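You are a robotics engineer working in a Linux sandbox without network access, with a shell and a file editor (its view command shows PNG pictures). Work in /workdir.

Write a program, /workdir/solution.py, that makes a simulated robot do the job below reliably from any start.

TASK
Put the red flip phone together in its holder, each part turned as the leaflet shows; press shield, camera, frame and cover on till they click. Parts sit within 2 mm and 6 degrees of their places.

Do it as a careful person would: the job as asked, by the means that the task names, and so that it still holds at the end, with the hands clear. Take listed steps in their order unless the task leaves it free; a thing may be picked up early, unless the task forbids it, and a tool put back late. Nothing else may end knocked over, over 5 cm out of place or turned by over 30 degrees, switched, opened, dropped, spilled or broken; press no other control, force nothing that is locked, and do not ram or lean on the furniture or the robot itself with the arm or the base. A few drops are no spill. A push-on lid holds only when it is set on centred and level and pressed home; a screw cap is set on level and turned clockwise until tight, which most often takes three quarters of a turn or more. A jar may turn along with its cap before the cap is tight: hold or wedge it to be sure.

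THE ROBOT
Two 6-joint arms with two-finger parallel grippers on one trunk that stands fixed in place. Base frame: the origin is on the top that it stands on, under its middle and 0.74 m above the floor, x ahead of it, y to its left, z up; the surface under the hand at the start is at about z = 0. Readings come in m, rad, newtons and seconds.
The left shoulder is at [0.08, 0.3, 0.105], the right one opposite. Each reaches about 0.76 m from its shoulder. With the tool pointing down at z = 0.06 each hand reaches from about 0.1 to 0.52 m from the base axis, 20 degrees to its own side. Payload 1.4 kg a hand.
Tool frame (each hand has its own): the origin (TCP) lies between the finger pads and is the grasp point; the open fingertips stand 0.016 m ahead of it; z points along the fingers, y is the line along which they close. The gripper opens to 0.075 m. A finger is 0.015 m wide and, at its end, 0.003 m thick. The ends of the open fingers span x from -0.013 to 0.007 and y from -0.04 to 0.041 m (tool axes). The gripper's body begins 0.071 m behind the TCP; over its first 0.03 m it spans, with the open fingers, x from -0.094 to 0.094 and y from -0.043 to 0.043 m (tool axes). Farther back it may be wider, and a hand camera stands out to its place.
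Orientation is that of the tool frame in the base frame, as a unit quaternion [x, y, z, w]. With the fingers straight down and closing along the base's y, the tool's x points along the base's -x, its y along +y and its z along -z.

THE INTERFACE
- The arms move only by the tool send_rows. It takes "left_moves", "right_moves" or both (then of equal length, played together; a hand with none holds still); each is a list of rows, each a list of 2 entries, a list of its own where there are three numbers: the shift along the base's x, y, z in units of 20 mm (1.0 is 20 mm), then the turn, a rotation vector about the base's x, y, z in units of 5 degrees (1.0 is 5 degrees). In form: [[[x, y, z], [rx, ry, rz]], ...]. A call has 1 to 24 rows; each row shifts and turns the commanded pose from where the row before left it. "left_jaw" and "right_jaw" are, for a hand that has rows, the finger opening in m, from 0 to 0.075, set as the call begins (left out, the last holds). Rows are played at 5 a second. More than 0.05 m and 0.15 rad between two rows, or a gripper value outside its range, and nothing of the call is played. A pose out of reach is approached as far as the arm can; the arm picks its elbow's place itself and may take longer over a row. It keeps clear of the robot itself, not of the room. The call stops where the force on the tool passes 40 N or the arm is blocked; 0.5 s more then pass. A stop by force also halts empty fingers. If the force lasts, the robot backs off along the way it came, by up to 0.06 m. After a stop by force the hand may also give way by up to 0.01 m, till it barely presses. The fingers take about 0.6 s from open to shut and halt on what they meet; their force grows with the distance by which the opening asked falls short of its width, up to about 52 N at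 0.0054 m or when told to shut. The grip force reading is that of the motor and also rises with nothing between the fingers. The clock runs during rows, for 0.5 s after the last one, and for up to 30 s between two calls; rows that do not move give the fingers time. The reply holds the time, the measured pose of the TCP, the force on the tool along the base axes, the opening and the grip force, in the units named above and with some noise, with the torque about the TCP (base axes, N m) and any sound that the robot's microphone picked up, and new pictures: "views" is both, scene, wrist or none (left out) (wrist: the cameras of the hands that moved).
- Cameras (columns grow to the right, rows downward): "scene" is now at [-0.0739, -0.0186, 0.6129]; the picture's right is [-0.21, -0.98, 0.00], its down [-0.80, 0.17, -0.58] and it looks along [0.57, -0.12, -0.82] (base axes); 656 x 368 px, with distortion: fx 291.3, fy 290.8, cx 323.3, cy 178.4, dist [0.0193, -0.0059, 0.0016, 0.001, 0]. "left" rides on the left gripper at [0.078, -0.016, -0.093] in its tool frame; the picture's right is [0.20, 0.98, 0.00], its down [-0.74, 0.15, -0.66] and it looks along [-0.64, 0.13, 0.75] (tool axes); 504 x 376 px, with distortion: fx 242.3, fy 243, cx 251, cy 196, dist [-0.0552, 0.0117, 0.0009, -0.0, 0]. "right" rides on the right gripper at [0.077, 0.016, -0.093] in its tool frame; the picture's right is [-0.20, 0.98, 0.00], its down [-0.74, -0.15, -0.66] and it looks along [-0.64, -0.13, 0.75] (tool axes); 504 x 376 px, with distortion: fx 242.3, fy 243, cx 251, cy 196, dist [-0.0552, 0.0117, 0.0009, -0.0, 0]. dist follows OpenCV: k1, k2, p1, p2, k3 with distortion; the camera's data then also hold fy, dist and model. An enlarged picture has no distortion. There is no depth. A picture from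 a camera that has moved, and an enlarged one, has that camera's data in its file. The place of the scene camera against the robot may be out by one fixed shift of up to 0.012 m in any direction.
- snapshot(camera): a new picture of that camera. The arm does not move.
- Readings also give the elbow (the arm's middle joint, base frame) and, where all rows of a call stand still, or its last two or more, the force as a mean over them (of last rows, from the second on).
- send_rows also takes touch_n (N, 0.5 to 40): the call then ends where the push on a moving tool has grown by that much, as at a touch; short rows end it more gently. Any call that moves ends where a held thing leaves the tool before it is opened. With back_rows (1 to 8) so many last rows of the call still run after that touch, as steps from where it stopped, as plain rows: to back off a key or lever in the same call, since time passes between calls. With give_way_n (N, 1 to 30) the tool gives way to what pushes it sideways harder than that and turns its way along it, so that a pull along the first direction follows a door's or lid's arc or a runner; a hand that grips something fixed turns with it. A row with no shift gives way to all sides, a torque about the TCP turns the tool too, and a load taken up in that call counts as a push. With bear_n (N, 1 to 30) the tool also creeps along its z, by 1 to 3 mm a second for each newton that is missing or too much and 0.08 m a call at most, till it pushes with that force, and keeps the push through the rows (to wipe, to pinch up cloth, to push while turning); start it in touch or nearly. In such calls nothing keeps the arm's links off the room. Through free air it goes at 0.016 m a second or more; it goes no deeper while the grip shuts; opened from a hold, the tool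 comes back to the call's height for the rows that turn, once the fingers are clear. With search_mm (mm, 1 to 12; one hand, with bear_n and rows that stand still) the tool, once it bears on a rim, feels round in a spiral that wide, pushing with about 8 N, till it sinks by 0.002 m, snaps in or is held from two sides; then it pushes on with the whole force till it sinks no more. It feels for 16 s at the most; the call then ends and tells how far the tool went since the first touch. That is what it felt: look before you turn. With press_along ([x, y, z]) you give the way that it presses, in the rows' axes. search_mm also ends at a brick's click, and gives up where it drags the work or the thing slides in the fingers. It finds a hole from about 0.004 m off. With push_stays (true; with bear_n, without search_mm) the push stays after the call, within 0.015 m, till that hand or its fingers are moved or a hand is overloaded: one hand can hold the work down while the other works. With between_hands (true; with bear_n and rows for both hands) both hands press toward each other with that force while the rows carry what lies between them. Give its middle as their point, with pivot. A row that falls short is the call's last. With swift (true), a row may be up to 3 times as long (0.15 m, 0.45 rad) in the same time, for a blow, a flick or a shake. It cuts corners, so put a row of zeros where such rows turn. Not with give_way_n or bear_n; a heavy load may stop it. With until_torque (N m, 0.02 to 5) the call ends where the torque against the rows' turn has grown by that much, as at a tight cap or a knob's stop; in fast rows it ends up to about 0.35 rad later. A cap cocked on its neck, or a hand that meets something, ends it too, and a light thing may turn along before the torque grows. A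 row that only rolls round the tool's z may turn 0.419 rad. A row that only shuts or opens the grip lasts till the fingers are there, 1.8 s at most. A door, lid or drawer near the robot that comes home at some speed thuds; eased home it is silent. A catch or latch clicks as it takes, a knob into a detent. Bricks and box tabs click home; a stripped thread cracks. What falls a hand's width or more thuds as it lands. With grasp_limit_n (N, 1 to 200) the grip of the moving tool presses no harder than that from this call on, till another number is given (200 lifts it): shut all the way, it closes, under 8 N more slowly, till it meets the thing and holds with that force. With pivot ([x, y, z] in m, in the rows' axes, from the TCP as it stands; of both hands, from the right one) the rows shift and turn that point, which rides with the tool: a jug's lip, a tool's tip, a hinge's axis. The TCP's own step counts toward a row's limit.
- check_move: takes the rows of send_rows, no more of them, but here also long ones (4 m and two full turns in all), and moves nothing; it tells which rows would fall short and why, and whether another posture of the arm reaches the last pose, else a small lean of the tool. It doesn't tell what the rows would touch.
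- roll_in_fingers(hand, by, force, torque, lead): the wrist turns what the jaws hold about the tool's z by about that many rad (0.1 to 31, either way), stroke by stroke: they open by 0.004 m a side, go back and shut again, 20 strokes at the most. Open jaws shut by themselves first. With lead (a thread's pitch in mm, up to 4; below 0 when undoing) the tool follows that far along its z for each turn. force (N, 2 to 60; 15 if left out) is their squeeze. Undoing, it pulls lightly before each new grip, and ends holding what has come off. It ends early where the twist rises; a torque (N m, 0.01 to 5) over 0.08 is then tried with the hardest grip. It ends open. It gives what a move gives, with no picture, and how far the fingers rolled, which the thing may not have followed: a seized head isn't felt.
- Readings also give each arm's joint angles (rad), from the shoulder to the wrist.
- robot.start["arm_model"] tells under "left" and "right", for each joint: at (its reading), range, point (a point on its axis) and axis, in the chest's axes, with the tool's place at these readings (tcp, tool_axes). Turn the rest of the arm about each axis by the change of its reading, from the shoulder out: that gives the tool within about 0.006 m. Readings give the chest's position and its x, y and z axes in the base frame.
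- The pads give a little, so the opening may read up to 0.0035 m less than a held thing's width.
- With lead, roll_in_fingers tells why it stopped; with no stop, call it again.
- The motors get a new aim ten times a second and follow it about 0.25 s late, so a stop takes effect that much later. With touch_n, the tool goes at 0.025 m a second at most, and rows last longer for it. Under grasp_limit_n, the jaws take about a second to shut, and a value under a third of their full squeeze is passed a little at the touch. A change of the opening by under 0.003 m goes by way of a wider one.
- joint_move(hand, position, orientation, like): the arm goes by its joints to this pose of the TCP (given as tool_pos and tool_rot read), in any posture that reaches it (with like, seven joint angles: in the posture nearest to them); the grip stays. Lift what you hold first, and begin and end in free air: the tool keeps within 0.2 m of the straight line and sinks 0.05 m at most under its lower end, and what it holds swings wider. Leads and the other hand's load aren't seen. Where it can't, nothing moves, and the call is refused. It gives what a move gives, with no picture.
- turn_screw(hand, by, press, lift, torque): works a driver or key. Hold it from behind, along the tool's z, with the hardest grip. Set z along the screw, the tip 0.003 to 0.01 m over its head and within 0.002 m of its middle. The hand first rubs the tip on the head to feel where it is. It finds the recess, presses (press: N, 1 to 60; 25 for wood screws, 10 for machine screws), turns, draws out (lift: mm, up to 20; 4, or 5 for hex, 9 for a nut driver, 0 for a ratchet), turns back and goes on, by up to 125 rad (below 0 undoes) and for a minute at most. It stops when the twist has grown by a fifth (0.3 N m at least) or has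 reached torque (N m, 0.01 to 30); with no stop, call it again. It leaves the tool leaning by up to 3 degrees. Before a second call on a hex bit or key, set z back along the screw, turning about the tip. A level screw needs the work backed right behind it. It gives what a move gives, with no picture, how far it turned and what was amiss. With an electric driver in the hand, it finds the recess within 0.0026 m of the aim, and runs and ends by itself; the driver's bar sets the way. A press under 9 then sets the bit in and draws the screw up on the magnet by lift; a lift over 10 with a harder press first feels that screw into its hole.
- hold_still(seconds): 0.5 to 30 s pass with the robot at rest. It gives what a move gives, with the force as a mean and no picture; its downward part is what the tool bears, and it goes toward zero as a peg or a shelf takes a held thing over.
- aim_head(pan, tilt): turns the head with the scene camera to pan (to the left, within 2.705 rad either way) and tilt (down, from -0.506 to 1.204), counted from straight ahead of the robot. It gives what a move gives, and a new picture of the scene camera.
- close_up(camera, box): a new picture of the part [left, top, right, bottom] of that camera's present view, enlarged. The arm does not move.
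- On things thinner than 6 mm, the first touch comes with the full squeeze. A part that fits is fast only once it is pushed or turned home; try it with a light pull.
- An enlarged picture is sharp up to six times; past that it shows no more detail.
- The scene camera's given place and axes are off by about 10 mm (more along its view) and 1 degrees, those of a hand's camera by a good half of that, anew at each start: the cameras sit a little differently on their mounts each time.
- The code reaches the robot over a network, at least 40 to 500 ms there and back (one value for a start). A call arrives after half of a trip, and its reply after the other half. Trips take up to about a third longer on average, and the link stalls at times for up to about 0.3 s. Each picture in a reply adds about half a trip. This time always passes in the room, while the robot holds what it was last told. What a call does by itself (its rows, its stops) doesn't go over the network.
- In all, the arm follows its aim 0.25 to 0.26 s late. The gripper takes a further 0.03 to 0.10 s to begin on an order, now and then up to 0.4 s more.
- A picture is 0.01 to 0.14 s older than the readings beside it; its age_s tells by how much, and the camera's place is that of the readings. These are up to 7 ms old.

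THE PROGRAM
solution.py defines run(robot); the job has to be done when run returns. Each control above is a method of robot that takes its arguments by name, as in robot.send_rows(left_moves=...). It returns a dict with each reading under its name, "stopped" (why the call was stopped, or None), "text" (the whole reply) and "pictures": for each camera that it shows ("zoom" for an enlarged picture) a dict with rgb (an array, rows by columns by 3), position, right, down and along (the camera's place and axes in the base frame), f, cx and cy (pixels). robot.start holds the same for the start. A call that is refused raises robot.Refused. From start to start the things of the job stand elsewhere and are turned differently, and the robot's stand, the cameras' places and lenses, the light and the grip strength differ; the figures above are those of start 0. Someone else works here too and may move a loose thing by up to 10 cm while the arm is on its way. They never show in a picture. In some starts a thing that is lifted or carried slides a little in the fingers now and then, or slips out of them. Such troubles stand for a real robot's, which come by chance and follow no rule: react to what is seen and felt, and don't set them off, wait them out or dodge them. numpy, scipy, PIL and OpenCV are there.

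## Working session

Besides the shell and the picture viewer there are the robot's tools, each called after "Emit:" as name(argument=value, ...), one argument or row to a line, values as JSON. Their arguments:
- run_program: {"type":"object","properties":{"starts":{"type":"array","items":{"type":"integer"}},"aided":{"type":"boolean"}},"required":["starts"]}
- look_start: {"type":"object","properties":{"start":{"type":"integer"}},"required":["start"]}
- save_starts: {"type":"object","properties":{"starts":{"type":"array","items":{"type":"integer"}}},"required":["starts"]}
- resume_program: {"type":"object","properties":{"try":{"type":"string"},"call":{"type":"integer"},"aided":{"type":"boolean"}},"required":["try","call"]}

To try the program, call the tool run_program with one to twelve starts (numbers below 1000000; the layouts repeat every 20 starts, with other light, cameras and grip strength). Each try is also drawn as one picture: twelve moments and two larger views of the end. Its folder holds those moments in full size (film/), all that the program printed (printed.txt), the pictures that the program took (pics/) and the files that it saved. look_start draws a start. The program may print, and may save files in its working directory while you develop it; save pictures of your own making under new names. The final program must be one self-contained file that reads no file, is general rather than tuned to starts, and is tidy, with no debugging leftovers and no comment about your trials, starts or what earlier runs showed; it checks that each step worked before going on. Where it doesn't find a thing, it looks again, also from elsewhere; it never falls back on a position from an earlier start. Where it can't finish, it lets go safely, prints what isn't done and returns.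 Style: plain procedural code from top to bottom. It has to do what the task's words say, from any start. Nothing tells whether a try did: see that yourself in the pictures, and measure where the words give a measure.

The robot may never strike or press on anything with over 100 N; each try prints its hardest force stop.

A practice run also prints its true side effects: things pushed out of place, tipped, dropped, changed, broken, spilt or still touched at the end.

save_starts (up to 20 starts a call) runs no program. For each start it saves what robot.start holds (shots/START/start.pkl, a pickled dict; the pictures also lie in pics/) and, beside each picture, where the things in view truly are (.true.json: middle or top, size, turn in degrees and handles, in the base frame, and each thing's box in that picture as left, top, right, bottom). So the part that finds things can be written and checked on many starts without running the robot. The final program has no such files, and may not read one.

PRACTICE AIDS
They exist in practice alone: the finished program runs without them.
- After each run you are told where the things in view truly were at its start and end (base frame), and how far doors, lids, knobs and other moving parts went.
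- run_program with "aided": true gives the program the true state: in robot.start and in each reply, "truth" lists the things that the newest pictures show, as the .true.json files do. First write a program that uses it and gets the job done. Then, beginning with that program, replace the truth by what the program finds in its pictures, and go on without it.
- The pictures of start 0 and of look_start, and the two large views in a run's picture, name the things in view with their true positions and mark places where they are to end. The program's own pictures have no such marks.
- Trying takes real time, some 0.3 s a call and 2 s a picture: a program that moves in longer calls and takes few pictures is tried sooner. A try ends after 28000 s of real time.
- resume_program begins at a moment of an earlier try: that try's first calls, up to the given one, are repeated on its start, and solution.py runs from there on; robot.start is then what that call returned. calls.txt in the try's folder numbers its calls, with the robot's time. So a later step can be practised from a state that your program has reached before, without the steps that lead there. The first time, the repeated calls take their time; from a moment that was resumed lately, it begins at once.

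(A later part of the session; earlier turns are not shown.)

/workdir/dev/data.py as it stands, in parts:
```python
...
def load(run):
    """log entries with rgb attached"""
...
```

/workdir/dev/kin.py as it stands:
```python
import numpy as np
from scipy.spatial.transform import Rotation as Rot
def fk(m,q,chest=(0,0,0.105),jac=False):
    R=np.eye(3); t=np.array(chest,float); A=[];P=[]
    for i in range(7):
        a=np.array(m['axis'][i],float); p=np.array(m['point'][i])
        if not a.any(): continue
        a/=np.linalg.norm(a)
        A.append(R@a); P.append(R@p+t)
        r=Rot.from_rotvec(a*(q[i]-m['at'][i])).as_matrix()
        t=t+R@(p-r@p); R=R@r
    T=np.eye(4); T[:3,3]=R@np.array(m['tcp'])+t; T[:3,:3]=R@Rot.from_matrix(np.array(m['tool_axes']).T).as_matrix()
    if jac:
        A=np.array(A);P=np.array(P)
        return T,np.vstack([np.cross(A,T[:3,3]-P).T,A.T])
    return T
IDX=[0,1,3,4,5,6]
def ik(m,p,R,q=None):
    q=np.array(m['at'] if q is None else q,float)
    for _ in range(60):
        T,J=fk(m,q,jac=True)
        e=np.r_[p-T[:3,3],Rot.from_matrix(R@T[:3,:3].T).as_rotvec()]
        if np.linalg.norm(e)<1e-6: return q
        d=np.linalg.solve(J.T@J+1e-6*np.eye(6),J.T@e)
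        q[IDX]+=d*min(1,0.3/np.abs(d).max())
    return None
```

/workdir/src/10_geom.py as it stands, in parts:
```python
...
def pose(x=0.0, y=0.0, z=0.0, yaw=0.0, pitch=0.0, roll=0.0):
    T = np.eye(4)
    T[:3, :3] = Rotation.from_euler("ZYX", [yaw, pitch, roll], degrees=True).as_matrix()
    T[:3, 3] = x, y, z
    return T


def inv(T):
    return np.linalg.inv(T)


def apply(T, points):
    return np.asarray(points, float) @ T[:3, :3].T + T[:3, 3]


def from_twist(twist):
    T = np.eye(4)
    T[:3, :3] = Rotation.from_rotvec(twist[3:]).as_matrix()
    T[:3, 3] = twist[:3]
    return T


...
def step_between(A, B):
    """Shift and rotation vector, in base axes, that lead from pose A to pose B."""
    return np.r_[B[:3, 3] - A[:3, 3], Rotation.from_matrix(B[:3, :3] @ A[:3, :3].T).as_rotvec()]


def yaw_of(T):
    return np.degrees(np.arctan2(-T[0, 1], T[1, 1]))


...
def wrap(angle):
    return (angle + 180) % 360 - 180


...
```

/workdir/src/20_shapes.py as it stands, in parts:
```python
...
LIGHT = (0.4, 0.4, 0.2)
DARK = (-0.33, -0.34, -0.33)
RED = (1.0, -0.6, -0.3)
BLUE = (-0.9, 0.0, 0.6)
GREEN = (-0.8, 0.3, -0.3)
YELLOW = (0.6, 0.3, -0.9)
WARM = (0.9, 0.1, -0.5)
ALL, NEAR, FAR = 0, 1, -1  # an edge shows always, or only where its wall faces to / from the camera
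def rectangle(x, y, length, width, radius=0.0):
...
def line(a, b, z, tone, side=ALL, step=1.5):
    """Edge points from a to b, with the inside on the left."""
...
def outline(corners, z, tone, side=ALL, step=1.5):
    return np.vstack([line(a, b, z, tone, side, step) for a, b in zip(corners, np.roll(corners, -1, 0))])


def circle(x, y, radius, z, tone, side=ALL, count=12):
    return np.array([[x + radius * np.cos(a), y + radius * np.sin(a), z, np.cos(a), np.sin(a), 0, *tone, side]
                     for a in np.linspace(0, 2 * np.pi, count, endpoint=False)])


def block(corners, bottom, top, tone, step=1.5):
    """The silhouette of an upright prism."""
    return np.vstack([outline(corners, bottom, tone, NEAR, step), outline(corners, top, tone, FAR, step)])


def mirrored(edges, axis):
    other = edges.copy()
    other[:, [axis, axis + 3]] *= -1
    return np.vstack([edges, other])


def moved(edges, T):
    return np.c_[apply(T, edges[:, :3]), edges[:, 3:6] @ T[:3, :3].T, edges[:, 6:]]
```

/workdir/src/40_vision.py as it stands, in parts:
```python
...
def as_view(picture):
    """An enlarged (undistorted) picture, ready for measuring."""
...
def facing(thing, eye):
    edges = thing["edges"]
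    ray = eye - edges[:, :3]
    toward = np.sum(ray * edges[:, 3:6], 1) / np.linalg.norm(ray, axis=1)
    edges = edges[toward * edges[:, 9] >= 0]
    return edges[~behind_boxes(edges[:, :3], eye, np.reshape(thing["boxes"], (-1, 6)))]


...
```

```bash
cd /workdir && cat runs/009_start0/printed.txt | cut -c1-200 | head -26; cd dev; cat e4.py; python3 a2.py | tail -50 | cut -c1-170
```

```text
tiny x 0.1 0.1 0.2 0.2 0.2 0.2 0.2 0.3 0.3 0.3 0.3 0.3 0.3 0.4 0.4 0.4 0.4 0.4 0.4 0.4
tiny y 0.2 0.2 0.2 0.2 0.2 0.3 0.3 0.3 0.3 0.3 0.3 0.4 0.4 0.4 0.4 0.4 0.4 0.4 0.4 0.4
tiny z 0.0 0.0 0.0 0.1 0.1 0.1 0.2 0.2 0.2 0.2 0.3 0.3 0.3 0.3 0.4 0.4 0.4 0.4 0.4 0.5
y.1 x 0.0 0.0 0.2 0.3 0.4 0.4 0.5 0.5 0.6 0.6 0.7 0.7 0.9 0.9 0.8 0.9 0.9 0.9 0.9 0.9 0.9 0.8 0.9 0.9 0.9 0.9 0.9 0.9 1.0 1.0 1.1 1.2 1.2 1.2 1.3 1.3 1.3 1.5 1.6 1.6
y.1 y 0.0 0.1 0.3 0.3 0.4 0.4 0.4 0.4 0.4 0.4 0.5 0.5 0.9 1.0 1.5 1.5 1.5 1.6 1.6 1.6 1.9 2.2 2.2 2.2 2.2 2.2 2.3 2.3 2.3 2.3 2.7 2.7 2.7 2.7 2.8 2.8 2.8 3.5 3.6 3.6
y.1 z 0.0 0.0 0.0 0.0 0.0 0.1 0.1 0.1 0.1 0.2 0.2 0.2 -0.1 -0.1 -0.1 -0.1 -0.1 -0.1 -0.1 -0.1 -0.1 -0.1 -0.1 -0.1 -0.1 -0.1 -0.1 -0.1 -0.1 -0.1 -0.1 0.0 0.0 0.0 0.0 0.0 0.0 0.1 0.2 0.2
y-.2 x 0.1 0.1 0.2 0.2 -1.0 -0.9 -0.9 -0.8 -0.8 -0.8 -0.8 -0.9 -0.9 -0.9 -1.0 -1.0 -0.9 -0.8 -0.8 -0.8 -0.9 -0.9 -0.9 -1.1 -1.0 -1.0 -0.7 -0.8 -0.6 -0.7
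y-.2 y 0.0 0.0 0.1 0.1 -0.6 -0.6 -0.6 -0.6 -0.6 -0.6 -1.4 -1.4 -1.3 -1.8 -1.9 -1.9 -2.5 -2.5 -2.5 -2.8 -2.8 -2.9 -2.9 -3.3 -3.7 -3.7 -3.9 -3.9 -4.3 -4.6
y-.2 z 0.0 0.0 0.1 0.1 -0.7 -0.6 -0.6 -0.6 -0.5 -0.5 -0.5 -0.5 -0.5 -0.5 -0.5 -0.5 -0.8 -0.7 -0.7 -0.6 -0.6 -0.6 -0.6 -0.8 -0.9 -0.9 -0.5 -0.5 -0.6 -0.5
y+-4 x 0.0 0.0 0.0 0.2 0.1 0.3 0.2 0.5 0.6 0.5 0.7 0.4 0.4 0.4 0.8 0.6 0.2 0.4 0.4 0.6
y+-4 y 2.8 0.2 2.4 0.4 3.1 0.9 2.8 0.1 3.1 -0.1 3.1 -0.1 2.8 0.4 3.3 0.3 3.1 0.2 3.0 0.1
y+-4 z -0.3 0.0 0.0 -0.1 -0.2 0.0 -0.1 0.0 0.4 0.5 0.2 0.4 0.3 0.3 0.4 0.3 0.3 0.2 0.4 0.5
z+-4 x 0.3 -0.6 0.6 -0.3 1.3 -0.6 0.5 -1.3 1.2 -0.5 1.1 0.8 1.7 -0.6 2.2 0.5 0.5 -0.8 0.5 -0.3
z+-4 y -0.2 -0.2 -0.3 -0.1 -0.3 -0.2 -0.6 -0.5 -0.9 -0.7 0.0 -0.3 -0.2 -0.1 -0.5 -0.3 -0.3 -0.3 -0.5 -0.4
z+-4 z 1.5 0.6 1.8 0.7 2.2 0.5 1.7 0.1 2.1 0.5 2.3 1.4 2.3 0.3 2.8 1.3 1.8 0.7 1.8 0.6
x+-6 x 6.4 0.2 7.1 -0.3 6.9 0.4 5.9 0.2 6.0 -0.3 6.7 0.0 7.2 0.6 6.6 0.7 6.7 0.7 6.9 0.3
x+-6 y 0.2 -0.3 -0.1 0.0 0.1 0.1 0.4 0.3 0.0 0.0 0.3 0.2 -0.3 -0.4 0.2 0.3 0.3 -0.1 0.3 -0.1
x+-6 z -1.1 -2.3 -0.8 -2.8 -1.0 -1.9 -0.9 -2.1 -0.8 -2.1 -0.9 -1.8 -0.5 -1.9 -0.7 -1.7 -0.4 -2.1 -0.7 -1.8
x+-6t x 5.9 -0.8 6.3 -1.0 6.5 -0.2 6.0 0.0 6.8 -0.8 6.8 0.1 7.6 0.9 6.0 0.8 6.3 0.4 6.6 -0.3
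x+-6t y -0.3 -0.1 0.2 0.4 0.0 0.0 -0.2 -0.2 -0.1 0.1 0.6 0.4 0.6 0.3 -0.3 0.1 -0.2 -0.3 0.2 0.0
x+-6t z 1.3 -0.2 1.0 -0.9 0.9 -0.4 1.0 -1.2 1.2 -1.2 0.9 -1.1 1.4 -0.3 1.3 -0.1 0.8 -0.3 0.9 -0.3
z-.2 x -0.6 -0.6 -0.5 -0.4 -0.6 -0.8 -0.9 -0.9 -0.9 -1.0 -0.6 -0.6 -0.6 -0.6 -0.6 -0.5 -0.5 -0.8 -0.6 -0.6 -0.6 -0.4 -0.5 -0.5 -0.2 -0.1 -0.2 -0.2 -0.1 -0.1
z-.2 y 0.0 0.0 0.3 0.3 0.1 0.0 0.0 0.0 0.0 0.0 0.4 0.4 0.4 0.4 0.4 -0.1 -0.1 0.3 -0.2 -0.2 0.1 -0.3 -0.3 -0.3 0.2 0.1 0.1 0.1 0.5 0.5
z-.2 z -0.2 -0.2 -0.4 -0.5 -1.1 -1.4 -1.4 -1.4 -1.4 -1.4 -1.6 -1.6 -1.6 -1.6 -1.6 -1.6 -1.6 -2.3 -2.4 -2.4 -3.0 -3.0 -3.0 -3.0 -3.4 -3.4 -3.4 -3.4 -3.6 -3.6
def run(robot):
    robot=init(robot); h='left'; m=robot.start['arm_model'][h]
    TAG[0]='init'; travel(robot,h,[0.41,0.24,0.05],0,5)
    q0=ik(m,CMD[h][0],CMD[h][1].as_matrix(),robot.last[h+'_joint angles'])
    TAG[0]='zero'
    for i in range(8): jrows(robot,h,[q0])
    TAG[0]='hold'
    for i in range(8): robot.hold_still(seconds=0.5)
    for j in (0,1,3,4,5):
        TAG[0]='j%d'%j; q=q0.copy(); n=10 if j==0 else 18
        for s in [1]*n+[-1]*(n+8):
            q[j]+=s*0.001; jrows(robot,h,[q])
        TAG[0]='back'; jrows(robot,h,[q0])
    for nr in (1,3,6):
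      for i in range(5):
        TAG[0]='up'; d=np.array([-12,-18,0,-18,-18,20,20])*0.001
        TAG[0]='rep%d'%nr
        jrows(robot,h,[q0+d,q0+d]+[q0+d*(1-(k+1)/nr) for k in range(nr)])
        robot.close_up(camera=h,box=[130,85,370,265])
    for per in (1,2):
      for i in range(5):
        TAG[0]='dith%d'%per
        d=np.array([6,9,0,-9,10,10,10])*0.001; n=22//per
        jrows(robot,h,[q0+d*(-1)**(k+i)*(1-0.8*k/n) for k in range(n) for _ in range(per)]+[q0])
        robot.close_up(camera=h,box=[130,85,370,265])
    save()
zero 0 -2.5 -2.5 -2.5 -2.5 -2.5 -2.6 -2.6 -2.6
zero 1 -0.2 -0.2 -0.2 -0.2 -0.2 -0.2 -0.2 -0.2
zero 2 0.5 0.5 0.4 0.4 0.4 0.4 0.4 0.4
hold 0 -2.6 -2.6 -2.6 -2.6 -2.6 -2.6 -2.6 -2.6
hold 1 -0.2 -0.2 -0.2 -0.1 -0.1 -0.1 -0.1 -0.1
hold 2 0.4 0.4 0.4 0.4 0.4 0.4 0.4 0.4
[[-0.06 -0.05 -0.29 -0.24  0.03  0.  ]
 [-0.35  0.01  0.05  0.04  0.16 -0.04]
 [-0.   -0.34 -0.22  0.02 -0.    0.  ]]
0 0.0 2.2 2.2 2.2 4.4 4.4 5.8 8.1 8.0 8.0 8.1 8.1 8.0 8.0 5.5 5.6 2.9 2.9 2.9 1.5 1.5 0.6 0.6 -2.3 -3.0 -3.0 -5.1 -9.5 | other 1.9
1 0.0 -0.2 2.0 2.3 5.0 5.0 5.2 5.2 6.1 9.9 8.4 8.3 8.3 9.2 9.5 9.5 10.9 13.5 13.8 13.8 13.8 10.9 10.6 12.0 12.0 12.1 11.7 11.7 9.5 9.3 8.2 8.1 6.3 6.0 4.7 4.7 4.8 3.6 3.6
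3 0.0 0.2 0.2 0.6 6.9 6.9 7.1 5.5 5.7 10.1 10.3 10.4 14.7 13.1 12.9 12.8 15.7 16.1 16.5 16.9 16.9 13.9 11.4 9.7 6.5 7.8 7.9 7.9 4.7 4.5 4.3 4.1 0.3 0.3 0.1 0.1 -3.4 -2.6 
4 0.0 0.4 0.4 4.4 4.9 4.9 8.4 8.4 8.0 7.7 8.6 8.6 8.2 8.6 8.2 8.2 7.8 8.7 9.1 8.7 8.7 8.7 8.7 8.3 8.3 7.9 7.9 7.9 7.9 6.3 5.9 5.9 6.8 6.3 7.8 7.4 7.0 6.7 6.3 6.3 3.8 3.8 
5 0.0 -4.9 -0.8 -0.8 -0.2 -0.2 -0.3 4.5 4.5 7.0 6.9 10.3 12.5 11.0 11.0 9.7 13.1 13.1 13.0 11.3 11.3 11.4 11.4 11.4 7.0 6.9 6.9 11.3 10.0 10.0 10.0 9.9 5.4 5.4 5.3 9.5 9.
rep1 r 0.0 0.0 0.0 |t -0.00 0.00 0.00 |dq 3.4 4.8 -3.1 10.5 -4.1 -6.3 |qt-qr -0.0 -0.0 0.0 -0.0 -0.0 -0.0
rep1 r 0.8 0.2 0.0 |t 1.30 0.90 0.13 |dq 4.8 4.7 -2.6 12.8 -3.6 -7.7 |qt-qr -3.0 -0.5 0.1 -1.4 -1.8 0.2
rep1 r -0.1 0.5 -0.6 |t 0.45 0.14 -0.47 |dq 5.2 6.4 -7.7 15.0 -3.1 -5.0 |qt-qr 0.9 0.6 -1.5 -0.6 0.1 -0.0
rep1 r 0.9 0.8 -0.2 |t 1.30 0.52 -0.11 |dq 6.2 4.5 -3.1 13.7 -3.4 -5.6 |qt-qr 0.3 0.4 -1.0 -0.5 -0.3 0.6
rep1 r 0.2 0.7 -0.2 |t 0.67 0.51 -0.08 |dq 5.6 4.9 -3.8 11.7 -3.4 -5.7 |qt-qr 0.1 0.6 -1.3 -0.4 -0.2 0.1
rep3 r 0.4 0.5 -0.6 |t 0.60 0.51 -0.60 |dq 5.1 -0.7 2.1 6.8 -4.0 -6.8 |qt-qr -0.1 0.4 -0.9 -0.1 -0.1 0.3
rep3 r 0.6 0.1 0.6 |t 0.73 -0.06 0.75 |dq 4.0 5.3 -1.2 10.2 -4.2 -8.0 |qt-qr 0.1 0.3 -1.2 0.7 -0.1 0.4
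rep3 r -0.3 0.9 -0.3 |t -0.16 0.65 -0.44 |dq 5.9 6.3 -6.2 12.3 -4.3 -7.4 |qt-qr -0.2 0.4 0.1 -0.7 -1.8 -0.1
rep3 r -0.0 0.8 -0.5 |t 0.19 0.74 -0.47 |dq 5.7 1.3 -0.3 7.5 -4.2 -7.1 |qt-qr -0.2 -0.0 -0.1 -0.7 -0.6 0.2
rep3 r 0.6 1.0 0.8 |t 0.65 0.83 0.97 |dq 6.6 8.5 -4.8 13.4 -3.5 -5.5 |qt-qr 0.3 -1.2 0.9 -0.9 0.1 0.8
rep6 r 0.5 0.9 -0.0 |t 1.00 0.63 0.44 |dq 6.1 4.7 -2.8 11.8 -3.2 -3.1 |qt-qr 0.6 -0.5 -1.2 -0.3 0.9 2.3
rep6 r 0.7 1.0 0.5 |t 1.04 1.03 0.84 |dq 6.8 6.6 -3.5 12.5 -3.4 -5.7 |qt-qr -0.6 -0.5 -0.9 -0.2 -0.9 -0.6
rep6 r 0.2 1.2 0.1 |t 0.32 0.77 -0.17 |dq 6.9 4.7 -2.5 10.0 -3.7 -5.5 |qt-qr 1.8 0.5 0.3 -1.0 1.5 1.1
rep6 r -0.2 0.6 -0.1 |t -0.03 0.42 -0.21 |dq 5.8 6.2 -5.5 12.0 -1.9 -4.0 |qt-qr 0.8 0.7 -0.6 -0.1 1.3 2.2
rep6 r 0.9 0.7 0.2 |t 0.96 0.76 0.43 |dq 4.9 5.7 -3.1 13.1 -5.7 -5.0 |qt-qr -0.1 -1.3 1.1 -1.2 0.0 0.4
dith1 r -2.0 -0.0 -1.5 |t -2.08 -0.87 -1.67 |dq 4.6 1.2 -4.6 5.9 1.4 -1.1 |qt-qr 1.2 1.3 -0.9 0.5 -2.5 -0.8
dith1 r -1.9 0.1 -1.4 |t -2.05 -0.84 -1.44 |dq 5.1 1.4 -4.4 5.8 2.1 0.9 |qt-qr 1.0 1.3 -1.4 1.1 -3.2 -0.9
dith1 r -1.9 0.1 -1.4 |t -2.03 -0.91 -1.48 |dq 5.1 1.5 -4.6 6.0 2.1 0.7 |qt-qr 1.6 1.9 -2.1 1.7 -2.3 -0.4
dith1 r -2.5 0.2 -1.7 |t -2.80 -0.74 -2.01 |dq 6.1 0.1 -4.1 3.7 4.0 2.8 |qt-qr 1.1 1.0 0.2 0.2 -3.6 -0.6
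dith1 r -1.4 -0.1 -1.0 |t -1.65 -1.01 -1.24 |dq 5.5 -0.1 -0.7 3.8 3.6 2.3 |qt-qr 2.3 0.2 0.7 -0.7 -0.7 0.3
dith2 r -1.5 0.2 -0.7 |t -1.89 -1.36 -0.96 |dq 6.2 1.2 -1.5 4.2 3.6 2.1 |qt-qr 3.6 0.2 0.8 -0.4 -1.9 -0.6
dith2 r -2.8 -0.1 -1.3 |t -2.88 -1.04 -2.18 |dq 5.5 1.0 -4.1 2.4 5.4 3.9 |qt-qr 1.7 3.3 -1.1 0.1 -1.8 -0.6
dith2 r -1.5 0.4 -1.1 |t -1.83 -1.99 -1.36 |dq 7.8 0.4 -2.1 4.9 5.7 2.3 |qt-qr 5.8 0.5 0.3 -0.7 -2.0 -0.1
dith2 r -1.9 0.4 -1.1 |t -2.02 -1.19 -1.31 |dq 7.8 0.6 -2.6 4.0 6.6 5.1 |qt-qr 2.8 0.6 -0.1 -0.5 -3.6 -1.5
dith2 r -1.9 -0.1 -1.2 |t -2.13 -2.09 -1.30 |dq 6.2 0.5 -2.4 3.8 6.4 5.2 |qt-qr 3.5 0.7 -0.4 -0.3 -4.3 -1.8
```

```bash
cd /workdir/dev && cat e6.py f0.py f1.py; cat > v.py <<'E'
from data import *
L=load(6)
for d in [d for d in L if d['call']=='close_up'][:60:7]:
    p=d['pictures']['zoom']; b=d['args']['box']; z=p['f']/242.3
    print(b,p['rgb'].shape,p['f'],p['cx'],p['cy'],'->',round(251-p['cx']/z,2),round(196-p['cy']/z,2),round(251+(p['rgb'].shape[1]-p['cx'])/z,2),round(196+(p['rgb'].shape[0]-p['cy'])/z,2))
print(L[3]['text']); print(L[1]['text'])
for f in sorted(glob.glob('/workdir/runs/00[2-5]*/pics/*zoom.json'))[:6]:
    j=json.load(open(f)); print(f,cv2.imread(f[:-4]+'png').shape,j)
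E
python3 v.py; cat ../runs/003*/calls.txt | head
```

```text
def run(robot):
    robot=init(robot)
    for h,s in (('left',1),('right',-1)):
        TAG[0]='go'; travel(robot,h,[0.2,s*0.16,0.11],-s*110,0)
        for jaw in (0.075,0.07,0.05,0.03,0.012):
            TAG[0]='%s/%d'%(h,jaw*1000)
            r=go(robot,h,CMD[h][0],still=3,views='wrist',**{h+'_jaw':jaw})
            R=Rot.from_quat(r[h+'_tool_rot'])
            for y in (1,-1):
                uv=proj(r['pictures'][h],np.array(r[h+'_tool_pos'])+R.apply([0.004,y*(jaw/2+0.002),0.016]))
                robot.close_up(camera=h,box=[int(uv[0]-42),int(uv[1]-31),int(uv[0]+42),int(uv[1]+31)])
        TAG[0]='go'; travel(robot,h,[0.3,s*0.3,0.11],0,0)
    save()
from lib import *
def toolpose(s,h):
    T=np.eye(4); T[:3,:3]=Rotation.from_quat(s[h+'_tool_rot']).as_matrix(); T[:3,3]=np.array(s[h+'_tool_pos'])*1000; return T
if __name__=='__main__':
  ims=[]
  F=pose(3,0,16)@pose(0,0,0,0,145,0)@pose(yaw=180)
  print(F)
  L4=load(4); L7=load(7); L6=load(6)
  Z=[(d,'right') for d in L4 if 'zoom' in d['pictures']][2:]+[(d,'left') for d in L7 if d['tag'] in('own/left/90/5/20','own/left/90/35/0')]
  for d,h in Z:
    ims.append(rectify([as_view(d['pictures']['zoom'])],toolpose(d['state'],h)@F@pose(0),0,24,44,10,5))
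  for L,tag,h in ((L6,'circuit board/left/-100','left'),(L6,'middle frame/right/110','right')):
    ds=[d for d in L if d['tag']==tag and 'zoom' in d['pictures']]
    for y in (38,-38): ims.append(rectify([as_view(d['pictures']['zoom']) for d in ds],toolpose(ds[0]['state'],h)@F@pose(0,y),0,24,24,10,5))
  sheet(ims,'/workdir/tmp/a.png',960)
from lib import *
from f0 import toolpose
from scipy.optimize import least_squares
F=pose(3,0,16)@pose(0,0,0,0,145,0)@pose(yaw=180)
def back(v,T,uv):
    M=inv(T)@v['camera']; d=np.c_[(uv-v['centre'])/v['f'],np.ones(len(uv))]@M[:3,:3].T
    return M[:3,3]-d*M[2,3]/d[:,2:]
OUT=[];ims=[]
for st in (7,9,12):
    L=load(f'/workdir/runs/010_start{st}')
    for h in ('left','right'):
        obs=[]; ds=[d for d in L if d['tag'].startswith(h) and 'zoom' in d['pictures']]
        for k,d in enumerate(ds):
            v=as_view(d['pictures']['zoom']); v['camera']=inv(toolpose(ds[0]['state'],h))@as_view(ds[0]['pictures']['zoom'])['camera']
            w=d['state'][h+'_grip_width']*1000; s=-1 if k%2==0 else 1
            T=F@pose(4,s*(w/2+2)); r=rectify([v],T,0,30,30,20,0).astype(np.float32)[:,:,2]
            r0=r.copy(); bg=np.median(r[r>0]); r[r0==0]=bg; fg=np.percentile(r,3); m=(r<(bg+fg)/2).astype(np.uint8)
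            n,lab,stt,_=cv2.connectedComponentsWithStats(m); m=lab==1+np.argmax(stt[1:,4])
            x=np.nonzero(m.any(0))[0].max(); ys=np.nonzero(m[:,x-10])[0]; y=ys.min() if s>0 else ys.max()
            P=apply(T,[x/20-15,15-y/20,0]); obs.append((v,w,s,pixels(v,apply(inv(v['camera']),P))))
        def res(p): return np.concatenate([pixels(v,apply(inv(v['camera'])@F@pose(p[0],p[1],p[2],p[3],0,p[4]),[0,s*(w/2+p[5]),0]))-uv for v,w,s,uv in obs])
        r=least_squares(res,np.zeros(6),loss='soft_l1'); print(st,h,r.x,np.abs(r.fun).round(1),[round(o[1],1) for o in obs[::2]])
        p=r.x; T=F@pose(p[0],p[1],p[2],p[3],0,p[4]); OUT.append((h,obs,T))
        if st==9: ims+=[rectify([v],T@pose(-2,s*(w/2)),0,8,12,25,2) for v,w,s,_ in obs[:2]+obs[4:]]
pickle.dump(OUT,open('/workdir/tmp/fing.pkl','wb'))
sheet(ims,'/workdir/tmp/a.png',1600)
[141, 0, 251, 106] (376, 504, 3) 800.9 441.9 675.5 -> 117.31 -8.36 269.79 105.39
[274, 104, 372, 210] (376, 504, 3) 845.2 -3.8 327.2 -> 252.09 102.2 396.57 209.99
[154, 0, 246, 104] (376, 504, 3) 818.8 431.3 689.2 -> 123.37 -7.95 272.51 103.32
[136, 111, 250, 185] (376, 504, 3) 1050.2 508.1 399.2 -> 133.77 103.9 250.05 190.65
[165, 49, 330, 178] (376, 504, 3) 687.4 262.1 427.3 -> 158.61 45.38 336.27 177.92
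[380, 0, 504, 100] (376, 504, 3) 818.8 -428.7 707.8 -> 377.86 -13.45 527.01 97.81
[218, 0, 362, 124] (376, 504, 3) 690.2 135.4 582.1 -> 203.47 -8.35 380.4 123.65
[186, 102, 317, 159] (376, 504, 3) 920.4 250.1 438.7 -> 185.16 80.51 317.84 179.49
[207, 125, 291, 199] (376, 504, 3) 1227.3 262.0 361.0 -> 199.27 124.73 298.78 198.96
3.50 times; it has an f, cx and cy of its own
clock: 3.0
left_tool_pos: [0.4317, 0.3044, 0.0614]
left_tool_rot: [0.494, 0.87, -0.004, 0.0]
left_ft_force: [2.0, -0.3, 2.2]
left_mean force: [0.99, 0.18, 1.68]
left_wrist_torque: [-0.06, 0.02, 0.08]
left_grip_width: 0.075
left_finger_force: 0.0
left_joint angles: [0.082, 0.501, 0.0, 1.45, 1.196, 1.566, -0.951]
left_elbow: [0.206, 0.2881, 0.3371]
right_tool_pos: [0.3994, -0.2965, 0.1307]
right_tool_rot: [0.003, 1.0, 0.003, 0.004]
right_ft_force: [-0.5, 0.1, 0.6]
right_mean force: [-0.47, 0.1, 0.09]
right_wrist_torque: [-0.01, 0.01, 0.01]
right_grip_width: 0.075
right_finger_force: 0.0
right_joint angles: [0.005, 0.433, 0.0, 1.274, 1.428, 1.564, 0.01]
right_elbow: [0.1911, -0.2991, 0.3449]
left joints allow a turn about the tool's z of: [1.047, -3.142]
chest position: [0.0, -0.0001, 0.1047]
chest axes: [[1.0, 0.0, 0.0], [0.0, 1.0, 0.0], [0.0, 0.0, 1.0]]
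head pan, tilt: [-0.211, 0.955]
/workdir/runs/003_start0/pics/001_zoom.json (373, 656, 3) {'position': [-0.0739, -0.0186, 0.6129], 'right': [-0.2103, -0.9776, 0.0], 'down': [-0.7976, 0.1716, -0.5783], 'along': [0.5654, -0.1216, -0.8158], 'f': 726.2, 'cx': 534.6, 'cy': 443.9, 'age_s': 0.112}
/workdir/runs/003_start0/pics/002_zoom.json (373, 656, 3) {'position': [-0.0739, -0.0186, 0.6129], 'right': [-0.2103, -0.9776, 0.0], 'down': [-0.7976, 0.1716, -0.5783], 'along': [0.5654, -0.1216, -0.8158], 'f': 1976.6, 'cx': 1228.7, 'cy': 1039.5, 'age_s': 0.103}
/workdir/runs/003_start0/pics/003_zoom.json (373, 656, 3) {'position': [-0.0739, -0.0186, 0.6129], 'right': [-0.2103, -0.9776, 0.0], 'down': [-0.7976, 0.1716, -0.5783], 'along': [0.5654, -0.1216, -0.8158], 'f': 1979.5, 'cx': 858.7, 'cy': 1041.6, 'age_s': 0.103}
/workdir/runs/003_start0/pics/004_zoom.json (373, 656, 3) {'position': [-0.0739, -0.0186, 0.6129], 'right': [-0.2103, -0.9776, 0.0], 'down': [-0.7976, 0.1716, -0.5783], 'along': [0.5654, -0.1216, -0.8158], 'f': 1982.5, 'cx': 486.4, 'cy': 1043.2, 'age_s': 0.094}
/workdir/runs/003_start0/pics/005_zoom.json (373, 656, 3) {'position': [-0.0739, -0.0186, 0.6129], 'right': [-0.2103, -0.9776, 0.0], 'down': [-0.7976, 0.1716, -0.5783], 'along': [0.5654, -0.1216, -0.8158], 'f': 1976.6, 'cx': 1229.3, 'cy': 789.5, 'age_s': 0.105}
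/workdir/runs/003_start0/pics/006_zoom.json (373, 656, 3) {'position': [-0.0739, -0.0186, 0.6129], 'right': [-0.2103, -0.9776, 0.0], 'down': [-0.7976, 0.1716, -0.5783], 'along': [0.5654, -0.1216, -0.8158], 'f': 1976.6, 'cx': 858.5, 'cy': 790.1, 'age_s': 0.106}
1 0.1 s close_up
2 0.3 s close_up
3 0.5 s close_up
4 0.7 s close_up
5 0.9 s close_up
6 1.1 s close_up
7 1.3 s close_up
8 1.5 s close_up
9 1.6 s close_up
10 1.8 s close_up
```

```bash
cd /workdir && cat >> src/20_shapes.py <<'E'
def wall(a, b, bottom, top, tone):
    """The silhouette of one side of an upright prism."""
    return np.vstack([line(a, b, bottom, tone, NEAR, 1), line(a, b, top, tone, FAR, 1)])


def box(x, y, length, width, top):
    """A solid that hides what lies behind it, but not its own edges."""
    return [x - length / 2 + 0.15, y - width / 2 + 0.15, 0, x + length / 2 - 0.15, y + width / 2 - 0.15, top - 0.15]


def make_thing(size, edges, boxes=()):
    length, width, height = size
    corners = [[x * length / 2, y * width / 2, z] for x in (-1, 1) for y in (-1, 1) for z in (0, height)]
    return {"size": size, "corners": np.array(corners), "edges": np.vstack(edges),
            "boxes": np.reshape(boxes, (-1, 6))}


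def piled(base, parts):
    """One thing made of a base and of the (thing, pose) pairs that lie on it, from the bottom up."""
    edges, boxes = base["edges"], base["boxes"]
    for thing, T in parts:
        local = apply(inv(T), edges[:, :3])
        covered = (np.abs(local[:, :2]) < np.array(thing["size"][:2]) / 2 + 0.2).all(1)
        edges = np.vstack([edges[~covered], moved(thing["edges"], T)])
        boxes = np.vstack([boxes, thing["boxes"] + np.tile(T[:3, 3], 2)])
    return dict(base, edges=edges, boxes=boxes)


E
cat > src/30_models.py <<'E'
def holder_shape():
    bracket = np.vstack([
        wall((58.5, 15.45), (58.5, 31.5), 10, 16.9, DARK), wall((58.5, 31.5), (42.4, 31.5), 10, 16.9, DARK),
        wall((42.4, 31.5), (42.4, 28.5), 10, 16.9, DARK), wall((55.5, 15.45), (58.5, 15.45), 10, 16.9, DARK),
        line((42.4, 26.5), (52.5, 26.5), 10, DARK, NEAR, 1), line((53.5, 25.5), (53.5, 15.45), 10, DARK, NEAR, 1)])
    return make_thing((136, 84, 17), [
        mirrored(mirrored(bracket, 0), 1),
        wall((-58.45, 7.9), (-58.45, -7.9), 10, 17.1, YELLOW),
        mirrored(wall((-55.45, 7.9), (-58.45, 7.9), 10, 17.1, YELLOW), 1),
        outline(rectangle(0, 0, 136, 84, 5.8), 8.9, WARM, step=3)],
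        [solid for x in (-1, 1) for y in (-1, 1)
         for solid in (box(50.45 * x, 29 * y, 16.1, 5, 16.9), box(56 * x, 23.5 * y, 5, 16, 16.9))])


def housing_shape():
    dull, bright = (-1, 0, 0), (1, 0, 0)
    pocket, inner, outer = rectangle(-14, 0, 67, 43), rectangle(0, 0, 101.1, 47, 2), rectangle(0, 0, 103.5, 49.65, 2)
    return make_thing((106, 52, 13), [
        block(rectangle(0, 0, 106, 52, 4), 7.1, 11.6, RED), outline(rectangle(0, 0, 106, 52, 4), 0, BLACK, NEAR),
        *[outline(rectangle(-41.55 + 11.01 * i, 13.13 * j, 9.29, 11.32), 10, dull, step=2.5)
          for i in range(4) for j in (-1, 0, 1)],
        outline(rectangle(8.05, 0, 17.92, 37.56), 10, dull), outline(rectangle(44.1, 0, 5.17, 14.16), 11.58, (0, 1, 0)),
        outline(pocket, 11.5, dull, FAR, 3), outline(pocket, 10, bright, FAR, 3),
        outline(inner, 12.95, dull, FAR, 3), outline(inner, 11.5, bright, FAR, 3),
        outline(outer, 12.95, bright, NEAR, 3), outline(outer, 11.4, dull, NEAR, 3)],
        [box(0, 0, 106, 52, 10), box(56, 0, 6, 30, 13), box(-51.15, 0, 1.2, 49, 12.95), box(51.15, 0, 1.2, 49, 12.95),
         box(0, -24.15, 103, 1.3, 12.95), box(0, 24.15, 103, 1.3, 12.95)])


def mat_shape():
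    return make_thing((66, 42, 3.7), [
        outline(rectangle(0, 0, 65.75, 41.85, 1), 3.55, (0, 0, 1), FAR),
        *[circle(-27.42 + 11.02 * i, 13.19 * j, 2.1, 3.7, DARK) for i in range(4) for j in (-1, 0, 1)],
        circle(22, 0, 8.29, 3.7, DARK, count=32), circle(22, 0, 3.41, 3.7, LIGHT),
        mirrored(outline(rectangle(22.18, 15.45, 7.77, 6.23), 3.7, DARK), 1)], [box(0, 0, 65.7, 41.8, 3.55)])


def board_shape():
    plate = rectangle(-6, 0, 11.7, 29.5)
    return make_thing((100, 46, 3), [
        outline(rectangle(0, 0, 100, 46, 2), 1, BLUE), block(rectangle(-31, 0, 28.4, 17.95), 1, 3.1, WARM),
        outline(plate, 2.9, WARM, FAR), outline(plate, 1, (0.5, 0, -0.8), NEAR),
        block(rectangle(22, 6, 16, 20), 1, 2.4, BLACK), outline(rectangle(40, -13, 14.5, 14.5), 3, (1, 0, 0))],
        [box(0, 0, 100, 46, 1)])


def shield_shape():
    return make_thing((19, 23, 3), [
        block(rectangle(0, 0, 18.9, 22.6), 0, 3, YELLOW, 0.8),
        *[circle(5.23 * i, 7.2 * j, 0.6, 3, DARK, count=8) for i in (-1, 1) for j in (-1, 0, 1)]],
        [box(0, 0, 18.8, 22.5, 3)])


def camera_shape():
    return make_thing((11, 11, 6), [
        block(rectangle(0, 0, 11, 11), 0, 4.58, DARK, 0.6),
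        circle(0, 0, 2.4, 6.1, LIGHT, count=24), circle(0, 0, 1.55, 6.1, DARK, count=16)], [box(0, 0, 11, 11, 4.58)])


def sim_shape():
    card = np.array([[12.5, 7.5], [-12.5, 7.5], [-12.5, -7.5], [9.4, -7.5], [12.5, -4.4]])
    return make_thing((25, 15, 0.8), [
        outline(card, 0.8, LIGHT, step=1), outline(rectangle(-8.31, 0, 6.87, 13.9), 0.8, GREEN, step=0.7)])


def frame_shape():
    window = (0, 0.3, 0.8)
    return make_thing((106, 52, 9), [
        block(rectangle(0, 0, 106, 52, 3.5), 0, 6.7, BLACK), outline(rectangle(14.05, 0, 9.15, 30.3), 9.2, LIGHT),
        *[mirrored(circle(x, 21.1, 1.31, 9.2, WARM), 1) for x in (14.03, -47.16)],
        block(rectangle(-20.6, 0, 51.7, 34.9), 9, 2.3, window), block(rectangle(39.9, -12.7, 13.5, 13.5), 9, 4.9, window),
        circle(35.1, 9.6, 10.5, 9, DARK, FAR, 32), circle(35.1, 9.6, 10.5, 4.9, LIGHT, FAR, 32)],
        [box(0, -21.8, 106, 8.4, 6.7), box(0, 21.8, 106, 8.4, 6.7), box(-49.8, 0, 6.4, 52, 6.7),
         box(50, 0, 6, 52, 6.7), box(15, 0, 19, 49, 9)])


def ringer_shape():
    return make_thing((20, 20, 4), [
        circle(0, 0, 8.16, 4, DARK, count=48), circle(0, 0, 3.64, 4, (1, 0, 0), count=32),
        circle(0, 0, 10, 3.7, DARK, FAR, 24)], [box(0, 0, 15, 15, 3.7)])


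def battery_shape():
    return make_thing((50, 34, 5.7), [
        block(rectangle(0, 0, 50, 34, 1), 0.47, 5.48, (0.8, -0.1, -0.8)),
        outline(rectangle(21.6, 0, 5.27, 32.56), 5.7, (0, 0, 1))], [box(0, 0, 50, 34, 5.48)])


def cover_shape():
    return make_thing((106, 52, 4), [
        outline(rectangle(0, 0, 106, 52, 3.8), 3.6, RED), circle(40.13, -12.96, 3.84, 4, (-1, 0.6, 0.3), NEAR, 24),
        *[outline(rectangle(35.17 + 2.54 * k, 9.61, 1.02, (14, 13.1, 8.1)[abs(k)]), 4, (-1, 0, 0))
          for k in range(-2, 3)]], [box(0, 0, 106, 52, 3.6)])


def rest_shape(length, width):
    return make_thing((length, width, 13), [outline(rectangle(0, 0, length, width, 5.6), 3.45, WARM, step=2)])


SHAPES = {"holder": holder_shape(), "wide rest": rest_shape(120, 222), "narrow rest": rest_shape(60, 240),
          "housing": housing_shape(), "key mat": mat_shape(), "board": board_shape(), "shield": shield_shape(),
          "camera": camera_shape(), "sim": sim_shape(), "frame": frame_shape(), "ringer": ringer_shape(),
          "battery": battery_shape(), "cover": cover_shape()}

# Where along its rest a part is laid out.
RESTS = {"wide rest": {"cover": 84.2, "board": 0, "key mat": -80},
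         "narrow rest": {"shield": 104.4, "camera": 56.5, "sim": 11.3, "ringer": -39, "battery": -98.4}}
REST_HEIGHT = 13


def fingertip_shape():
    """The left fingertip's outline as its camera sees it: x toward the tip, y out from the pad."""
    tone = (-0.2, -0.4, -0.6)
    corners = [(-0.11, 1.15), (0, 1.5), (-0.04, 2), (-0.19, 2.45), (-0.6, 2.95), (-1.1, 3.22), (-3, 3.8)]
    edges = np.vstack([line(a, b, 0, tone, step=0.15) for a, b in zip(corners, corners[1:])])
    edges[:, 2] = np.interp(edges[:, 0], [-3, -1.1, -0.6], [3.13, 0.39, 0])
    return np.vstack([edges, line((-0.48, 0.2), (-0.48, 0.75), 0, tone, step=0.15),
                      line((-3, 0), (-0.7, 0), 0, tone, step=0.25)])


# Sections through a finger in the hand's axes: height, x from, x to, thickness.
FINGER = [(0, -3, 4, 3.2), (25, -9, 13, 7), (60, -17, 24, 26), (80, -19, 30, 32)]


E
cat > src/50_arm.py <<'E'
# ---------------------------------------------------------------- moving an arm
# Hand axes: origin between the fingertips, x away from the camera, y along the jaws, z up the fingers.

TIPS = pose(z=16, pitch=180)
JOINTS = [0, 1, 3, 4, 5, 6]
STILL = np.zeros(6)


class Mishap(Exception):
    """A step has not worked and has to be begun anew."""


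def make_arm(robot, name):
    model = robot.start["arm_model"][name]
    chest = np.array(robot.start["chest position"])
    tool = pose(*1000 * (chest + model["tcp"]))
    tool[:3, :3] = Rotation.from_matrix(np.transpose(model["tool_axes"])).as_matrix()
    axes = np.array(model["axis"])[JOINTS]
    arm = {"robot": robot, "name": name, "side": 1 if name == "left" else -1, "lens": robot.start["pictures"][name],
           "points": 1000 * (chest + np.array(model["point"])[JOINTS]), "at": np.array(model["at"])[JOINTS],
           "axes": axes / np.linalg.norm(axes, axis=1, keepdims=True), "range": np.array(model["range"])[JOINTS],
           "home": tool @ TIPS, "skew": np.eye(3)}
    take_readings(arm, robot.start)
    arm["eye"] = inv(arm["hand"]) @ as_view(arm["lens"])["camera"]
    return arm


def take_readings(arm, reply):
    """The hand's pose is the one read, turned by the skew that the pictures have shown."""
    name = arm["name"]
    tool = pose(*1000 * np.array(reply[name + "_tool_pos"]))
    tool[:3, :3] = Rotation.from_quat(reply[name + "_tool_rot"]).as_matrix()
    arm["hand"] = turned(tool @ TIPS, arm["skew"])
    arm["opening"] = 1000 * reply[name + "_grip_width"]
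    arm["force"] = np.array(reply[name + "_ft_force"])


def forward(arm, angles):
    """The hand's pose at these joint angles, and its slopes by them."""
    T, points, axes = np.eye(4), [], []
    for point, axis, angle in zip(arm["points"], arm["axes"], angles - arm["at"]):
        points.append(apply(T, point))
        axes.append(T[:3, :3] @ axis)
        joint = from_twist(np.r_[0, 0, 0, axis * angle])
        joint[:3, 3] = point - apply(joint, point)
        T = T @ joint
    T = turned(T @ arm["home"], arm["skew"])
    return T, np.c_[np.cross(axes, T[:3, 3] - points), axes].T


def bearing(arm, T):
    x, y = T[:2, 3] - arm["points"][0, :2]
    return np.degrees(np.arctan2(y, x))


def joints_for(arm, goal):
    """Joint angles for a hand pose, and by how many degrees they keep clear of their limits."""
    swing = bearing(arm, goal)
    angles = np.radians([-arm["side"] * swing, 25, 80, 70, 90, -arm["side"] * wrap(swing - yaw_of(goal))])
    for _ in range(30):
        T, slopes = forward(arm, angles)
        change = np.linalg.lstsq(slopes, step_between(T, goal), rcond=None)[0]
        angles = angles + change / max(1.0, np.abs(change).max() / 0.4)
        if np.abs(change).max() < 1e-4:
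            return angles, np.degrees(np.minimum(angles - arm["range"][:, 0], arm["range"][:, 1] - angles).min())
    return angles, -90.0


def within_reach(arm, goal):
    """The pose with the fingers leaned outward just enough for the wrist."""
    across = pose(yaw=bearing(arm, goal))[:3, 1]
    for lean in range(0, 46, 3):
        leaned = turned(goal, Rotation.from_rotvec(-np.radians(lean) * across).as_matrix())
        if joints_for(arm, leaned)[1] > 3:
            return leaned
    raise Mishap("a place is out of reach")


def send(arm, steps, opening=None, **options):
    """Plays steps of the fingertips (shift and rotation vector, base axes), one a row."""
    rows, hand = [], arm["hand"]
    for step in steps:
        after = shifted(turned(hand, Rotation.from_rotvec(step[3:]).as_matrix()), step[:3])
        row = step_between(*[turned(T, arm["skew"].T) @ inv(TIPS) for T in (hand, after)])
        rows.append([(row[:3] / 20).round(6).tolist(), (np.degrees(row[3:]) / 5).round(6).tolist()])
        hand = after
    if opening is not None:
        options[arm["name"] + "_jaw"] = float(np.clip(opening, 0, 75)) / 1000
    for first in range(0, len(rows), 24):
        reply = arm["robot"].send_rows(**{arm["name"] + "_moves": rows[first:first + 24]}, **options)
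        take_readings(arm, reply)
        if reply["stopped"]:
            break
    return reply


def straight(step, pace=20):
    """A step cut into rows of at most so many mm."""
    count = int(max(np.linalg.norm(step[:3]) / pace, np.linalg.norm(step[3:]) / 0.1)) + 1
    return [np.asarray(step, float) / count] * count


def upward(height):
    return np.array([0, 0, height, 0, 0, 0], float)


def travel(arm, goal, **options):
    """Swings the hand to a pose in free air, turning the wrist the way its range allows."""
    goal = within_reach(arm, goal)
    for _ in range(3):
        start, end = joints_for(arm, arm["hand"])[0], joints_for(arm, goal)[0]
        path = [forward(arm, angles)[0] for angles in np.linspace(start, end, int(np.abs(end - start).max() / 0.09) + 2)]
        for T, height in zip(path, np.linspace(arm["hand"][2, 3], goal[2, 3], len(path))):
            T[2, 3] = height
        send(arm, [row for A, B in zip(path, path[1:]) for row in straight(step_between(A, B), 45)] + [STILL], **options)
        left = step_between(arm["hand"], goal)
        if np.linalg.norm(left[:3]) < 12 and np.linalg.norm(left[3:]) < 0.1:
            return
    raise Mishap("the arm did not get to its goal")


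def settle(arm, step, lift=8):
    """Rises, makes a small step and comes down, with every joint's slack taken up from the same side."""
    rock = np.r_[0, 0, 0, apply(pose(yaw=bearing(arm, arm["hand"])), [0.035, 0.028, -0.04])]
    return send(arm, [upward(lift + max(step[2], 0)), *straight(step - upward(step[2]) + rock), STILL, -rock, STILL,
                      *straight(upward(min(step[2], 0) - lift), 4)])


E
python3 - <<'E'
import re
p='/workdir/src/10_geom.py'; s=open(p).read()
s=s.replace('''def from_twist''','''def shifted(T, shift):
    return pose(*shift) @ T


def turned(T, rotation):
    """A pose turned about its own origin by a rotation matrix in base axes."""
    T = T.copy()
    T[:3, :3] = rotation @ T[:3, :3]
    return T


def from_twist''',1); open(p,'w').write(s)
p='/workdir/src/20_shapes.py'; s=open(p).read()
s=s.replace("RED = (1.0","BLACK = (0.0, -0.3, -0.8)\nRED = (1.0",1); open(p,'w').write(s)
p='/workdir/src/40_vision.py'; s=open(p).read()
s=s.replace('np.reshape(thing["boxes"], (-1, 6))','thing["boxes"]'); open(p,'w').write(s)
E
tail -c 200 src/40_vision.py | cat -A | tail -4; python3 -c "
import pickle
for i in range(20):
    s=pickle.load(open('/workdir/shots/%d/start.pkl'%i,'rb'));p=s['pictures']['scene'];print(i,s['head pan, tilt'],p['position'],p['f'],p['rgb'].shape,s['pictures']['left']['f'],s['left_tool_pos'],s['chest position'])
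print(s['arm_model']['right']['axis'])"
```

```text
        best[max(i - gap, 0):i + gap + 1, max(j - gap, 0):j + gap + 1] = 0$
    return results$
$
$
0 [-0.211, 0.955] [-0.0739 -0.0186  0.6129] 291.3 (368, 656, 3) 242.3 [0.3998, 0.2965, 0.1303] [0.0, -0.0001, 0.1047]
1 [-0.028, 1.084] [-0.0831 -0.0021  0.6022] 246.1 (368, 656, 3) 242.3 [0.3996, 0.2969, 0.1303] [-0.0, -0.0001, 0.1051]
2 [-0.29, 0.911] [-0.0722 -0.0262  0.6169] 309.7 (368, 656, 3) 242.3 [0.3998, 0.2964, 0.1185] [0.0, 0.0, 0.105]
3 [-0.115, 0.899] [-0.0682 -0.0107  0.6179] 253.2 (368, 656, 3) 242.3 [0.3996, 0.2961, 0.1293] [-0.0001, -0.0001, 0.1049]
4 [-0.194, 0.963] [-0.0742 -0.0168  0.6121] 289.9 (368, 656, 3) 242.3 [0.3994, 0.2963, 0.1308] [-0.0001, 0.0001, 0.1049]
5 [-0.145, 1.15] [-0.0901 -0.0102  0.5973] 242.4 (368, 656, 3) 242.3 [0.3993, 0.2963, 0.1302] [0.0001, -0.0001, 0.1051]
6 [0.126, 1.086] [-0.0839  0.0097  0.6021] 271.3 (368, 656, 3) 242.3 [0.3997, 0.2964, 0.1327] [0.0001, 0.0001, 0.1051]
7 [0.283, 0.885] [-0.0702  0.0261  0.6192] 237.0 (368, 656, 3) 242.3 [0.3992, 0.2971, 0.1302] [0.0, 0.0001, 0.1051]
8 [0.091, 1.011] [-0.0769  0.0077  0.6081] 311.5 (368, 656, 3) 242.3 [0.3994, 0.2964, 0.13] [-0.0001, 0.0001, 0.1049]
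9 [-0.215, 0.925] [-0.0715 -0.0192  0.6156] 266.7 (368, 656, 3) 242.3 [0.3995, 0.2963, 0.1301] [-0.0001, -0.0002, 0.1049]
10 [0.082, 0.925] [-0.0699  0.0074  0.6156] 234.2 (368, 656, 3) 242.3 [0.3993, 0.2965, 0.1189] [-0.0003, 0.0, 0.1052]
11 [0.145, 0.976] [-0.0745  0.0124  0.6111] 287.4 (368, 656, 3) 242.3 [0.3997, 0.2963, 0.1299] [0.0, -0.0, 0.1052]
12 [0.068, 0.932] [-0.0704  0.0061  0.6149] 248.0 (368, 656, 3) 242.3 [0.3999, 0.2965, 0.1342] [0.0001, -0.0, 0.105]
13 [0.07, 0.958] [-0.0724  0.0061  0.6126] 278.2 (368, 656, 3) 242.3 [0.3994, 0.2967, 0.1331] [0.0001, 0.0001, 0.105]
14 [0.079, 1.012] [-0.077   0.0066  0.6079] 280.7 (368, 656, 3) 242.3 [0.3996, 0.2967, 0.1101] [-0.0002, 0.0001, 0.105]
15 [0.361, 0.99] [-0.0803  0.0301  0.6099] 305.7 (368, 656, 3) 242.3 [0.3999, 0.2965, 0.125] [0.0, 0.0, 0.105]
16 [-0.035, 1.175] [-0.0918 -0.0023  0.5956] 226.1 (368, 656, 3) 242.3 [0.3994, 0.2961, 0.131] [-0.0001, 0.0001, 0.1048]
17 [0.079, 1.025] [-0.0781  0.0064  0.6069] 294.1 (368, 656, 3) 242.3 [0.3994, 0.2967, 0.1301] [-0.0001, -0.0001, 0.105]
18 [0.04, 0.99] [-0.0749  0.0034  0.6097] 300.2 (368, 656, 3) 242.3 [0.3996, 0.2963, 0.1303] [-0.0, -0.0001, 0.1051]
19 [0.002, 1.075] [-8.230e-02  2.000e-04  6.029e-01] 268.4 (368, 656, 3) 242.3 [0.3996, 0.2969, 0.1319] [0.0, -0.0, 0.1051]
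[[0.0, 0.0, 1.0], [-0.004, 1.0, 0.0], [0.0, 0.0, 0.0], [-0.004, 1.0, 0.0], [-0.004, 1.0, 0.0], [-1.0, -0.004, -0.007], [0.007, 0.0072, -1.0]]
```

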